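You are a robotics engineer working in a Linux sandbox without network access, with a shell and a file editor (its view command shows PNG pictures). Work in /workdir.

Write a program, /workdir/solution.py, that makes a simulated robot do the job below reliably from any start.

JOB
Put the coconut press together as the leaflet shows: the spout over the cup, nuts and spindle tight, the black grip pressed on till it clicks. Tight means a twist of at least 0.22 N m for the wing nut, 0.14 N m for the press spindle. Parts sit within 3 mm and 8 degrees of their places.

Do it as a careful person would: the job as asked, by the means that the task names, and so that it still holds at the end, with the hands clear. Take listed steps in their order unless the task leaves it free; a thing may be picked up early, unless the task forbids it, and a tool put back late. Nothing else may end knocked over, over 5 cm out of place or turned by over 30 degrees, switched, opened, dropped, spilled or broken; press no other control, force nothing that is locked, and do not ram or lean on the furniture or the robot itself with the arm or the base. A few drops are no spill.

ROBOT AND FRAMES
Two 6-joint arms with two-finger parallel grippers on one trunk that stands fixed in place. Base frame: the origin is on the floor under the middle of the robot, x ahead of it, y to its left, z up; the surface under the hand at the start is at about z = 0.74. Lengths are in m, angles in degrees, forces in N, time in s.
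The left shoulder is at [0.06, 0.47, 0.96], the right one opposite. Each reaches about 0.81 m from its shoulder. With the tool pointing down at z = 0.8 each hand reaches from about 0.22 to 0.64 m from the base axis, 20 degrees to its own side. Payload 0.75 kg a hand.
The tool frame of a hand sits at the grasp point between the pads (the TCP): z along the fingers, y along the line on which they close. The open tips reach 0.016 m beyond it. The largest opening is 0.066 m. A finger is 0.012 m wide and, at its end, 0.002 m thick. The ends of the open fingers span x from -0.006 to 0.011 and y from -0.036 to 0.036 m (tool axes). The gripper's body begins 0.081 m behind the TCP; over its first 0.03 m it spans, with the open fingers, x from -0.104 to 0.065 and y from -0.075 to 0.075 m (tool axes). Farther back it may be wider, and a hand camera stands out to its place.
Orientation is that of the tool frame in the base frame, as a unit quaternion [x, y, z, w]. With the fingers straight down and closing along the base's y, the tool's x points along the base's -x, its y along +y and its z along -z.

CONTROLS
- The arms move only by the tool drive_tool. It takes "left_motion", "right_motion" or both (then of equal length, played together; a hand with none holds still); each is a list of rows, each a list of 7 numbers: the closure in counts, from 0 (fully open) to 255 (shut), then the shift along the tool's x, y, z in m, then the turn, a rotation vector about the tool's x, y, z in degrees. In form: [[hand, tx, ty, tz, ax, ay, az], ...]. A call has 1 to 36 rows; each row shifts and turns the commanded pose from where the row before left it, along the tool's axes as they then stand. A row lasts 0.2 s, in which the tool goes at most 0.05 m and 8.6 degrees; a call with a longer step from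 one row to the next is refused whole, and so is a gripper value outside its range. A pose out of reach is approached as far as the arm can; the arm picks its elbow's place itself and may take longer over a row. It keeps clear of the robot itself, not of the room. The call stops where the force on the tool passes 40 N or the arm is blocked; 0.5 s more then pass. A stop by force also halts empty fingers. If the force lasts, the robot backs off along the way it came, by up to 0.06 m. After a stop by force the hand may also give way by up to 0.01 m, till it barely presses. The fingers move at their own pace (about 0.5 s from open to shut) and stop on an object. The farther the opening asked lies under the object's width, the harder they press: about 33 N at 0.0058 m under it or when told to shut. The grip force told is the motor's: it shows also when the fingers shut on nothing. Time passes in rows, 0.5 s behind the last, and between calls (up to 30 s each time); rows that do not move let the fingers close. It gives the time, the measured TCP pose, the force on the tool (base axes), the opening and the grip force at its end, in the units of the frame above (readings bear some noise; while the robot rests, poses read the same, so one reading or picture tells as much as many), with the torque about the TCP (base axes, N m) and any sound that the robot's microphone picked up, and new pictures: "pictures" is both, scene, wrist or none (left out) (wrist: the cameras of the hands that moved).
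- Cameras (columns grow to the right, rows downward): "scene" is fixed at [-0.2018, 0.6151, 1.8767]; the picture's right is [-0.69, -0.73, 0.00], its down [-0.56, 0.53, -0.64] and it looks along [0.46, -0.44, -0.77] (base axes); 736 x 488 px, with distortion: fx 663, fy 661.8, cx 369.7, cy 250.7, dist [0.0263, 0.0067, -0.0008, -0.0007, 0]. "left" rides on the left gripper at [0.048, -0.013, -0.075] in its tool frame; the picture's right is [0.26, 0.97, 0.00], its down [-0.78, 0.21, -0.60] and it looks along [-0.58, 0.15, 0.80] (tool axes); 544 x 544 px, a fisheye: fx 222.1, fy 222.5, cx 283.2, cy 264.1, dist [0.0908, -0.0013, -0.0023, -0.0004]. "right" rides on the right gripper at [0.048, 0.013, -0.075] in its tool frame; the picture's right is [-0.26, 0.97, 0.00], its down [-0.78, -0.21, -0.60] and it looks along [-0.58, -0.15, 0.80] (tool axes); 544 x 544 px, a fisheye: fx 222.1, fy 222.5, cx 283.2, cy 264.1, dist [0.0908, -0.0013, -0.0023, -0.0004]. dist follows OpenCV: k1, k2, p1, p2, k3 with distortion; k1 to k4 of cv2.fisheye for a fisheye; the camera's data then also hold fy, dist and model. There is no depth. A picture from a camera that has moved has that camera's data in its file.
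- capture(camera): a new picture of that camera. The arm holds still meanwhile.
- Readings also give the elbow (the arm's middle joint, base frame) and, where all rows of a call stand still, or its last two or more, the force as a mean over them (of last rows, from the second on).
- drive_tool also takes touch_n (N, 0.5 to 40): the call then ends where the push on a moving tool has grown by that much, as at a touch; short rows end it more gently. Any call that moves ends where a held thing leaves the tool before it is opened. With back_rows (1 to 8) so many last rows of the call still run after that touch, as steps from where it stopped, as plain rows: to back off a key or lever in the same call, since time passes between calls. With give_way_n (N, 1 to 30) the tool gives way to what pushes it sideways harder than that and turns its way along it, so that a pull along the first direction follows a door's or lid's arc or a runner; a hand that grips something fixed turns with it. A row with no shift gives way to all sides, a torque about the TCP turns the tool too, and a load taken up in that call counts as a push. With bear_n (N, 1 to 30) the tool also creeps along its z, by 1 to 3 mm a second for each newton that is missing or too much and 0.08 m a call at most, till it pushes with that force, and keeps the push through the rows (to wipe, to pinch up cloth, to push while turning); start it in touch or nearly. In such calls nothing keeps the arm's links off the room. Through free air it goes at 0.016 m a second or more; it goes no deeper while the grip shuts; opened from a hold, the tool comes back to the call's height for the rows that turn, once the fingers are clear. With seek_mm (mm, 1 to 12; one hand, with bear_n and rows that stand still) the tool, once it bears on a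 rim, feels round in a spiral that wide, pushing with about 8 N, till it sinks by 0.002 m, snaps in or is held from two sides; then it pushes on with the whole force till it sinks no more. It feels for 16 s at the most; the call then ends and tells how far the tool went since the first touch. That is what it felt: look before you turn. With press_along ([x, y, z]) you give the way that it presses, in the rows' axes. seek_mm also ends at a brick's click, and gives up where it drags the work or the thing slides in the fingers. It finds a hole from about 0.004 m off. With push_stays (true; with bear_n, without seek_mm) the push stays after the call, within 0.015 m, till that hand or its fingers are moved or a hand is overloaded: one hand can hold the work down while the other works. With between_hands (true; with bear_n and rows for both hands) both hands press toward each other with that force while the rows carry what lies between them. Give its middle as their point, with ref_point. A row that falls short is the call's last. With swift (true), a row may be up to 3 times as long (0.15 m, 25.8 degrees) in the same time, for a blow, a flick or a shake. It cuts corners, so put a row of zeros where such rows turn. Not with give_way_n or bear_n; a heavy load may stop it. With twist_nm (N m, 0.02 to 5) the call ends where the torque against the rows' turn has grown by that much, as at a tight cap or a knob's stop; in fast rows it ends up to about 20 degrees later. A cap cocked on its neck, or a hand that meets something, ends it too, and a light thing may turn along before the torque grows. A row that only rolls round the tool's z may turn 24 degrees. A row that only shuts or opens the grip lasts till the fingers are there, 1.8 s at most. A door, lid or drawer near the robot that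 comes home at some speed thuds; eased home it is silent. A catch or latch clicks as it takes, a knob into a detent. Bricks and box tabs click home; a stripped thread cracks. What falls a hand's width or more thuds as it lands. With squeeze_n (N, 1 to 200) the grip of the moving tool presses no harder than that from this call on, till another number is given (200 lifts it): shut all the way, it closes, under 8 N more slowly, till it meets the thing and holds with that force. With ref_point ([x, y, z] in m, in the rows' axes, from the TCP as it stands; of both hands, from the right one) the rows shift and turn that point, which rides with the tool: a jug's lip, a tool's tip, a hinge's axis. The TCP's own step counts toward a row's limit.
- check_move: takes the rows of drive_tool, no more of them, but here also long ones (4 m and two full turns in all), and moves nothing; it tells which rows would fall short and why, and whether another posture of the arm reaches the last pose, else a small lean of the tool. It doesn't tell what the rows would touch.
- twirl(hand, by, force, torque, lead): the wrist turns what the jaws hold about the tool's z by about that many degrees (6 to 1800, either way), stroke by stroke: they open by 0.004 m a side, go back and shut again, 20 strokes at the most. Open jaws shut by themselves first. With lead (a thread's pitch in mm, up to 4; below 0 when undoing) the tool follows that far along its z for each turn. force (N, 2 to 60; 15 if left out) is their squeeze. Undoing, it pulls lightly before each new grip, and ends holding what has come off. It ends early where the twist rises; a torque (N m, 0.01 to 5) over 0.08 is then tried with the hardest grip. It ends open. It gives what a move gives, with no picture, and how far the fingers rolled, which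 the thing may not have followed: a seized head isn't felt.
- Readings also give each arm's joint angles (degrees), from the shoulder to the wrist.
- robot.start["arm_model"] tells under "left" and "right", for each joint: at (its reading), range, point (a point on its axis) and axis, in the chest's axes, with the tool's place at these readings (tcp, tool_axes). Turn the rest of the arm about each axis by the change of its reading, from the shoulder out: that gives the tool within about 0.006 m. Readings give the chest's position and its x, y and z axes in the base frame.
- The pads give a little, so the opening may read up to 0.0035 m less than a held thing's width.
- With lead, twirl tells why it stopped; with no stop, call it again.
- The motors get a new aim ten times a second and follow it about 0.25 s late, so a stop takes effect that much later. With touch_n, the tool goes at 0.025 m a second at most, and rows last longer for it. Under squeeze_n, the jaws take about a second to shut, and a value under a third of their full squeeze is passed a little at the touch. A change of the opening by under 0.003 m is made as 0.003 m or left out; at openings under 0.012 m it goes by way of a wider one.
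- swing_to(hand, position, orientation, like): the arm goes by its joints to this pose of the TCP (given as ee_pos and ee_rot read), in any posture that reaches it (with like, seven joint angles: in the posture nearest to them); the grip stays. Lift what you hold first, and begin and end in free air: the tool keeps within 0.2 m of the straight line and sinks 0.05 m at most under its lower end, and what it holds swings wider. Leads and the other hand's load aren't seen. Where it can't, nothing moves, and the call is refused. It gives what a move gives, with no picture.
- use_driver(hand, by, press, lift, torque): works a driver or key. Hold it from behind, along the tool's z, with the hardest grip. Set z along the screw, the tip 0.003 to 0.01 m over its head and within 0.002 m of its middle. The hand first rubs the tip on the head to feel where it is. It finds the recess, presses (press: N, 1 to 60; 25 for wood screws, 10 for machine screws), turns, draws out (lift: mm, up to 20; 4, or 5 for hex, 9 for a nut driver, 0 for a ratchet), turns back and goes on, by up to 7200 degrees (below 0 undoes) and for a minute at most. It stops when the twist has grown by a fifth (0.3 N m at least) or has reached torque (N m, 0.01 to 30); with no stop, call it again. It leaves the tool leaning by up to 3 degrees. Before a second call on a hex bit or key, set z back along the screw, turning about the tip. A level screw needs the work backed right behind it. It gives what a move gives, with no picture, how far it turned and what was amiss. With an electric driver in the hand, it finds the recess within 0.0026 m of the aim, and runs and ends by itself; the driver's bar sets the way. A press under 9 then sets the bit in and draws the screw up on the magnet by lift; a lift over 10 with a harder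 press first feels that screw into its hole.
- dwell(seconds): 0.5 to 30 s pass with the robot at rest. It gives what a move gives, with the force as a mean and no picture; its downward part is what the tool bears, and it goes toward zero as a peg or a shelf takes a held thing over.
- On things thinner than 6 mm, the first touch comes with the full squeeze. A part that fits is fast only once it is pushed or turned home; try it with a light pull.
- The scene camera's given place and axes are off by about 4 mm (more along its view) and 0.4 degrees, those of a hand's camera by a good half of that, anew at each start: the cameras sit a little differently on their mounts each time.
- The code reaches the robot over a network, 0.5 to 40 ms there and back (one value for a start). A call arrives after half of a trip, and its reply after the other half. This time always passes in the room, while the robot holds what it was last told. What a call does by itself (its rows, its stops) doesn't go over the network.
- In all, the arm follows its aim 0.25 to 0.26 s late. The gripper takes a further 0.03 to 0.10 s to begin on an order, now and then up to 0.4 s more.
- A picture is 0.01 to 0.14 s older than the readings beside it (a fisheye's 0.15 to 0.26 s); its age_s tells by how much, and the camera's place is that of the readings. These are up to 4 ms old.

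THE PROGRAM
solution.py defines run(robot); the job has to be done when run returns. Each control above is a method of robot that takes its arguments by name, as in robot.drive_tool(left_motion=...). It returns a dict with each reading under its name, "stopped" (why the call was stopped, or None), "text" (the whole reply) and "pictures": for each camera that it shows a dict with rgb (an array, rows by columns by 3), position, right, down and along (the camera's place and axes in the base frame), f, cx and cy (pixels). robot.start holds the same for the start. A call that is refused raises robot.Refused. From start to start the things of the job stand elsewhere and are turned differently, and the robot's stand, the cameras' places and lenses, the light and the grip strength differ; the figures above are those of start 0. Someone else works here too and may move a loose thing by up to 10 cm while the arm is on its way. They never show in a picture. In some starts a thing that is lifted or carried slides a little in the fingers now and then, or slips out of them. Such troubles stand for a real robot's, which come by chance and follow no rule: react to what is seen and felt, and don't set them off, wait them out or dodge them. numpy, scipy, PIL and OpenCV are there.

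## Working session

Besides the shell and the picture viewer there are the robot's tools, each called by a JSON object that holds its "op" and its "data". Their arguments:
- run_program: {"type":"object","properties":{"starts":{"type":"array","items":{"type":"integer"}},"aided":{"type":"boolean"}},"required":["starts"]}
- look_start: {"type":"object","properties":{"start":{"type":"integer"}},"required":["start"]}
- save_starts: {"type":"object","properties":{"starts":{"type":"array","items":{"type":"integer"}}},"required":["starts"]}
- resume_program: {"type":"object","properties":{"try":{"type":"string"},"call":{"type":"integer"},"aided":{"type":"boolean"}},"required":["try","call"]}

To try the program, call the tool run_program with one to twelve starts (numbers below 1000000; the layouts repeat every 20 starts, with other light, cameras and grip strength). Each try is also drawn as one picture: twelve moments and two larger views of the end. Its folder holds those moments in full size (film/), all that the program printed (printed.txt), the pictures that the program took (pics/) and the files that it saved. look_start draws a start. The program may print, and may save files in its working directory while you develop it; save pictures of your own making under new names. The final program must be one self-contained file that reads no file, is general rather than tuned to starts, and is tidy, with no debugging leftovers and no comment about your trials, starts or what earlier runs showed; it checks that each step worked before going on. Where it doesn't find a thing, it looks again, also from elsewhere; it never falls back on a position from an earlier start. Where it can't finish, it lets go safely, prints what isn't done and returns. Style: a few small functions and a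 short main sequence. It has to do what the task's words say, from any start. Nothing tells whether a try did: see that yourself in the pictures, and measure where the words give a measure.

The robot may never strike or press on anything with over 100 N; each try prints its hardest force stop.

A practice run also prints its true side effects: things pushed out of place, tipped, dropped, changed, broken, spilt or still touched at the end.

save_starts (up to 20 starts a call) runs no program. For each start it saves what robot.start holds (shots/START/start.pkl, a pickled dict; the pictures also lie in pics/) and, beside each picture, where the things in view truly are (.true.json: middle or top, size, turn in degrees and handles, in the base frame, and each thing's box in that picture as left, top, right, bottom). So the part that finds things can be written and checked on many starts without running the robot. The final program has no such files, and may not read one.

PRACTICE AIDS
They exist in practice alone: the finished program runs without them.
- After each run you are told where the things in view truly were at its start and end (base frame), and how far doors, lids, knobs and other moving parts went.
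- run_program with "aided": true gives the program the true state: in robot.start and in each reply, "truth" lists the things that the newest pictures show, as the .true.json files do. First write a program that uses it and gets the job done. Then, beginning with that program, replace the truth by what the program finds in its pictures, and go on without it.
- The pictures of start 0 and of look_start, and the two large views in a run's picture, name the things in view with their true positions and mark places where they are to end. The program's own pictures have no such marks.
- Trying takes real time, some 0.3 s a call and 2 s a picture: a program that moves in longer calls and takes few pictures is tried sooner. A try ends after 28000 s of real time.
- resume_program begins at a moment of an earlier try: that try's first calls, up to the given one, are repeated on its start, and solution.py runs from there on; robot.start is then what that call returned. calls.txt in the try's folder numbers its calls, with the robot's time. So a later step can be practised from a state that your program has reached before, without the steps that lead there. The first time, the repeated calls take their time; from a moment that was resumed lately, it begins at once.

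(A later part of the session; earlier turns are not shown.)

View /workdir/tmp/a.png

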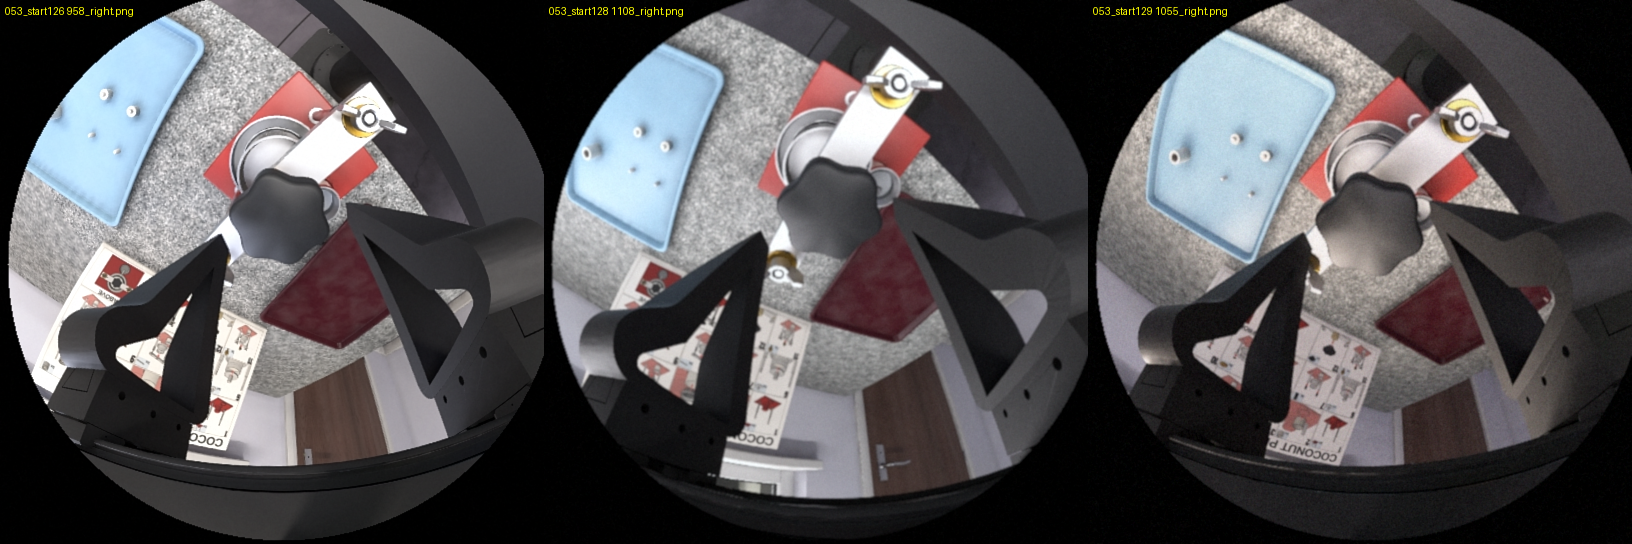

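{"op": "run_program", "data": {"starts": [131,132,133,134,135]}}

```text
start 131: the program ran to its end; ended at 1743 s after 936 calls; force stops 0; side effects: none; picture: runs/054_start131/film.png
truly, at the start (base frame, m): press frame middle [0.493, -0.069, 0.842], turned 110.0 degrees; milk cup middle [0.337, 0.193, 0.764], turned -86.0 degrees; milk strainer middle [0.34, 0.308, 0.755], turned -86.0 degrees; drip pan middle [0.506, 0.321, 0.757], turned -86.0 degrees; press basket middle [0.542, 0.199, 0.778], turned -86.0 degrees; plunger middle [0.44, 0.197, 0.762], turned -86.0 degrees; post spacer middle [0.501, -0.288, 0.763], turned -91.0 degrees; post spacer middle [0.5, -0.343, 0.763], turned -91.0 degrees; cross bar middle [0.575, -0.374, 0.75], turned -91.0 degrees; thick washer middle [0.431, -0.286, 0.757], turned -91.0 degrees; thick washer middle [0.43, -0.341, 0.757], turned -91.0 degrees; wing nut middle [0.356, -0.29, 0.754], turned -91.0 degrees; wing nut middle [0.355, -0.362, 0.754], turned -91.0 degrees; press spindle middle [0.499, -0.432, 0.776], turned -91.0 degrees; star grip middle [0.403, -0.441, 0.757], turned -91.0 degrees; basket tray middle [0.438, 0.265, 0.748], turned -86.0 degrees
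truly, at the end (base frame, m): press frame middle [0.326, -0.027, 0.842], turned 166.0 degrees; milk cup middle [0.34, 0.024, 0.773], turned -145.0 degrees; milk strainer middle [0.339, 0.024, 0.792], turned -71.0 degrees; drip pan middle [0.323, -0.044, 0.819], turned 166.0 degrees; press basket middle [0.319, -0.056, 0.85], turned 155.0 degrees; plunger middle [0.319, -0.057, 0.882], turned 109.0 degrees; post spacer middle [0.392, -0.075, 0.895], turned 180.0 degrees; post spacer middle [0.246, -0.037, 0.895], turned -45.0 degrees; cross bar middle [0.319, -0.055, 0.922], turned 166.0 degrees; thick washer middle [0.392, -0.075, 0.931], turned -166.0 degrees; thick washer middle [0.246, -0.038, 0.931], turned -166.0 degrees; wing nut middle [0.392, -0.075, 0.944], turned -77.0 degrees; wing nut middle [0.246, -0.037, 0.944], turned -57.0 degrees; press spindle middle [0.319, -0.055, 0.934], turned -45.0 degrees; star grip middle [0.319, -0.055, 0.968], turned -104.0 degrees; fittings tray middle [0.462, -0.372, 0.755], turned -91.0 degrees
The press is put together.

start 132: the program ran to its end; ended at 1826 s after 975 calls; force stops 0; side effects: none; picture: runs/054_start132/film.png
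truly, at the start (base frame, m): press frame middle [0.436, -0.092, 0.842], turned 14.0 degrees; milk cup middle [0.34, 0.172, 0.764], turned -85.0 degrees; milk strainer middle [0.34, 0.288, 0.755], turned -85.0 degrees; drip pan middle [0.507, 0.303, 0.757], turned -85.0 degrees; press basket middle [0.545, 0.182, 0.778], turned -85.0 degrees; plunger middle [0.443, 0.178, 0.762], turned -85.0 degrees; post spacer middle [0.502, -0.312, 0.763], turned -90.0 degrees; post spacer middle [0.502, -0.367, 0.763], turned -90.0 degrees; cross bar middle [0.577, -0.397, 0.75], turned -90.0 degrees; thick washer middle [0.432, -0.313, 0.757], turned -90.0 degrees; thick washer middle [0.432, -0.368, 0.757], turned -90.0 degrees; wing nut middle [0.357, -0.318, 0.754], turned -90.0 degrees; wing nut middle [0.357, -0.39, 0.754], turned -90.0 degrees; press spindle middle [0.503, -0.457, 0.776], turned -90.0 degrees; star grip middle [0.408, -0.468, 0.757], turned -90.0 degrees; basket tray middle [0.439, 0.246, 0.748], turned -85.0 degrees
truly, at the end (base frame, m): press frame middle [0.321, -0.052, 0.842], turned 175.0 degrees; milk cup middle [0.327, 0.0, 0.773], turned -136.0 degrees; milk strainer middle [0.326, 0.001, 0.792], turned -45.0 degrees; drip pan middle [0.319, -0.07, 0.819], turned 175.0 degrees; press basket middle [0.318, -0.084, 0.85], turned -179.0 degrees; plunger middle [0.319, -0.085, 0.882], turned 75.0 degrees; post spacer middle [0.392, -0.089, 0.895], turned -80.0 degrees; post spacer middle [0.243, -0.075, 0.895], turned -21.0 degrees; cross bar middle [0.317, -0.082, 0.922], turned 175.0 degrees; thick washer middle [0.393, -0.089, 0.931], turned -156.0 degrees; thick washer middle [0.243, -0.076, 0.931], turned -155.0 degrees; wing nut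 middle [0.244, -0.075, 0.944], turned -62.0 degrees; wing nut middle [0.393, -0.089, 0.944], turned -76.0 degrees; press spindle middle [0.317, -0.082, 0.934], turned -33.0 degrees; star grip middle [0.317, -0.082, 0.968], turned -34.0 degrees; fittings tray middle [0.466, -0.398, 0.755], turned -90.0 degrees
The press is put together.

start 133: the program ran to its end; ended at 1832 s after 955 calls; force stops 0; side effects: none; picture: runs/054_start133/film.png
truly, at the start (base frame, m): press frame middle [0.499, -0.081, 0.842], turned 62.0 degrees; milk cup middle [0.349, 0.184, 0.764], turned -83.0 degrees; milk strainer middle [0.345, 0.299, 0.755], turned -83.0 degrees; drip pan middle [0.51, 0.323, 0.757], turned -83.0 degrees; press basket middle [0.554, 0.203, 0.778], turned -83.0 degrees; plunger middle [0.452, 0.194, 0.762], turned -83.0 degrees; post spacer middle [0.49, -0.317, 0.763], turned -88.0 degrees; post spacer middle [0.492, -0.372, 0.763], turned -88.0 degrees; cross bar middle [0.568, -0.399, 0.75], turned -88.0 degrees; thick washer middle [0.42, -0.32, 0.757], turned -88.0 degrees; thick washer middle [0.422, -0.375, 0.757], turned -88.0 degrees; wing nut middle [0.345, -0.328, 0.754], turned -88.0 degrees; wing nut middle [0.348, -0.4, 0.754], turned -88.0 degrees; press spindle middle [0.496, -0.462, 0.776], turned -88.0 degrees; star grip middle [0.401, -0.476, 0.757], turned -88.0 degrees; fittings tray middle [0.458, -0.404, 0.755], turned -88.0 degrees
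truly, at the end (base frame, m): press frame middle [0.351, -0.008, 0.842], turned 157.0 degrees; milk strainer middle [0.372, 0.04, 0.792], turned -58.0 degrees; drip pan middle [0.344, -0.023, 0.819], turned 156.0 degrees; press basket middle [0.34, -0.035, 0.85], turned 166.0 degrees; plunger middle [0.339, -0.034, 0.882], turned 43.0 degrees; post spacer middle [0.407, -0.066, 0.895], turned 9.0 degrees; post spacer middle [0.27, -0.006, 0.895], turned -22.0 degrees; cross bar middle [0.338, -0.035, 0.922], turned 156.0 degrees; thick washer middle [0.27, -0.006, 0.931], turned -172.0 degrees; thick washer middle [0.407, -0.066, 0.931], turned -171.0 degrees; wing nut middle [0.27, -0.006, 0.944], turned -49.0 degrees; wing nut middle [0.408, -0.065, 0.944], turned -64.0 degrees; press spindle middle [0.338, -0.035, 0.934], turned -36.0 degrees; star grip middle [0.338, -0.035, 0.968], turned 22.0 degrees; fittings tray middle [0.455, -0.404, 0.755], turned -88.0 degrees; basket tray middle [0.445, 0.262, 0.748], turned -83.0 degrees
Starting over: the strainer is no longer where it was
The press is put together.

start 134: the program ran to its end; ended at 1777 s after 935 calls; force stops 0; side effects: none; picture: runs/054_start134/film.png
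truly, at the start (base frame, m): press frame middle [0.463, -0.008, 0.842], turned 163.0 degrees; milk cup middle [0.318, 0.22, 0.764], turned -92.0 degrees; milk strainer middle [0.332, 0.334, 0.755], turned -92.0 degrees; drip pan middle [0.499, 0.33, 0.757], turned -92.0 degrees; press basket middle [0.523, 0.205, 0.778], turned -92.0 degrees; plunger middle [0.421, 0.213, 0.762], turned -92.0 degrees; post spacer middle [0.504, -0.211, 0.763], turned -92.0 degrees; post spacer middle [0.502, -0.266, 0.763], turned -92.0 degrees; cross bar middle [0.576, -0.298, 0.75], turned -92.0 degrees; thick washer middle [0.434, -0.209, 0.757], turned -92.0 degrees; thick washer middle [0.432, -0.264, 0.757], turned -92.0 degrees; wing nut middle [0.359, -0.212, 0.754], turned -92.0 degrees; wing nut middle [0.357, -0.284, 0.754], turned -92.0 degrees; press spindle middle [0.5, -0.356, 0.776], turned -92.0 degrees; star grip middle [0.404, -0.363, 0.757], turned -92.0 degrees; fittings tray middle [0.467, -0.295, 0.755], turned -92.0 degrees
truly, at the end (base frame, m): press frame middle [0.354, -0.02, 0.842], turned 155.0 degrees; milk strainer middle [0.376, 0.028, 0.792], turned -88.0 degrees; drip pan middle [0.347, -0.037, 0.819], turned 155.0 degrees; press basket middle [0.342, -0.049, 0.85], turned 139.0 degrees; plunger middle [0.342, -0.049, 0.882], turned 77.0 degrees; post spacer middle [0.41, -0.079, 0.895], turned -72.0 degrees; post spacer middle [0.274, -0.017, 0.895], turned -53.0 degrees; cross bar middle [0.342, -0.047, 0.922], turned 155.0 degrees; thick washer middle [0.273, -0.017, 0.931], turned 3.0 degrees; thick washer middle [0.409, -0.079, 0.931], turned -177.0 degrees; wing nut middle [0.41, -0.079, 0.944], turned -64.0 degrees; wing nut middle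 [0.274, -0.016, 0.944], turned -53.0 degrees; press spindle middle [0.342, -0.047, 0.934], turned -26.0 degrees; star grip middle [0.342, -0.047, 0.968], turned -24.0 degrees; fittings tray middle [0.464, -0.296, 0.755], turned -92.0 degrees; basket tray middle [0.425, 0.281, 0.748], turned -92.0 degrees
The press is put together.

start 135: the program ran to its end; ended at 1783 s after 938 calls; force stops 0; side effects: none; picture: runs/054_start135/film.png
truly, at the start (base frame, m): press frame middle [0.489, -0.09, 0.842], turned 21.0 degrees; milk cup middle [0.344, 0.203, 0.764], turned -94.0 degrees; milk strainer middle [0.362, 0.317, 0.755], turned -94.0 degrees; drip pan middle [0.528, 0.308, 0.757], turned -94.0 degrees; press basket middle [0.548, 0.182, 0.778], turned -94.0 degrees; plunger middle [0.447, 0.193, 0.762], turned -94.0 degrees; post spacer middle [0.497, -0.295, 0.763], turned -94.0 degrees; post spacer middle [0.493, -0.35, 0.763], turned -94.0 degrees; cross bar middle [0.566, -0.385, 0.75], turned -94.0 degrees; thick washer middle [0.427, -0.291, 0.757], turned -94.0 degrees; thick washer middle [0.423, -0.346, 0.757], turned -94.0 degrees; wing nut middle [0.352, -0.291, 0.754], turned -94.0 degrees; wing nut middle [0.347, -0.363, 0.754], turned -94.0 degrees; press spindle middle [0.487, -0.44, 0.776], turned -94.0 degrees; star grip middle [0.392, -0.444, 0.757], turned -94.0 degrees; fittings tray middle [0.456, -0.378, 0.755], turned -94.0 degrees
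truly, at the end (base frame, m): press frame middle [0.351, -0.035, 0.842], turned 145.0 degrees; milk cup middle [0.381, 0.009, 0.773], turned -114.0 degrees; milk strainer middle [0.382, 0.009, 0.792], turned -99.0 degrees; drip pan middle [0.34, -0.048, 0.819], turned 144.0 degrees; press basket middle [0.333, -0.058, 0.85], turned 141.0 degrees; plunger middle [0.332, -0.057, 0.882], turned 21.0 degrees; post spacer middle [0.394, -0.103, 0.895], turned -69.0 degrees; post spacer middle [0.272, -0.016, 0.895], turned -68.0 degrees; cross bar middle [0.333, -0.06, 0.922], turned -35.0 degrees; thick washer middle [0.272, -0.016, 0.931], turned -9.0 degrees; thick washer middle [0.394, -0.103, 0.931], turned 171.0 degrees; wing nut middle [0.272, -0.016, 0.944], turned -48.0 degrees; wing nut middle [0.394, -0.102, 0.944], turned -61.0 degrees; press spindle middle [0.333, -0.06, 0.934], turned -39.0 degrees; star grip middle [0.333, -0.06, 0.968], turned -35.0 degrees; fittings tray middle [0.454, -0.378, 0.755], turned -94.0 degrees
The press is put together.
```

```bash
cd /workdir && cmp solution.py tmp/final_v3.py && echo same && wc -l solution.py && python -m py_compile solution.py && echo compiles && grep -nE "open\(|pickle|imwrite|imread|truth|np\.save|np\.load" solution.py | head
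```

```text
same
1884 solution.py
compiles
```

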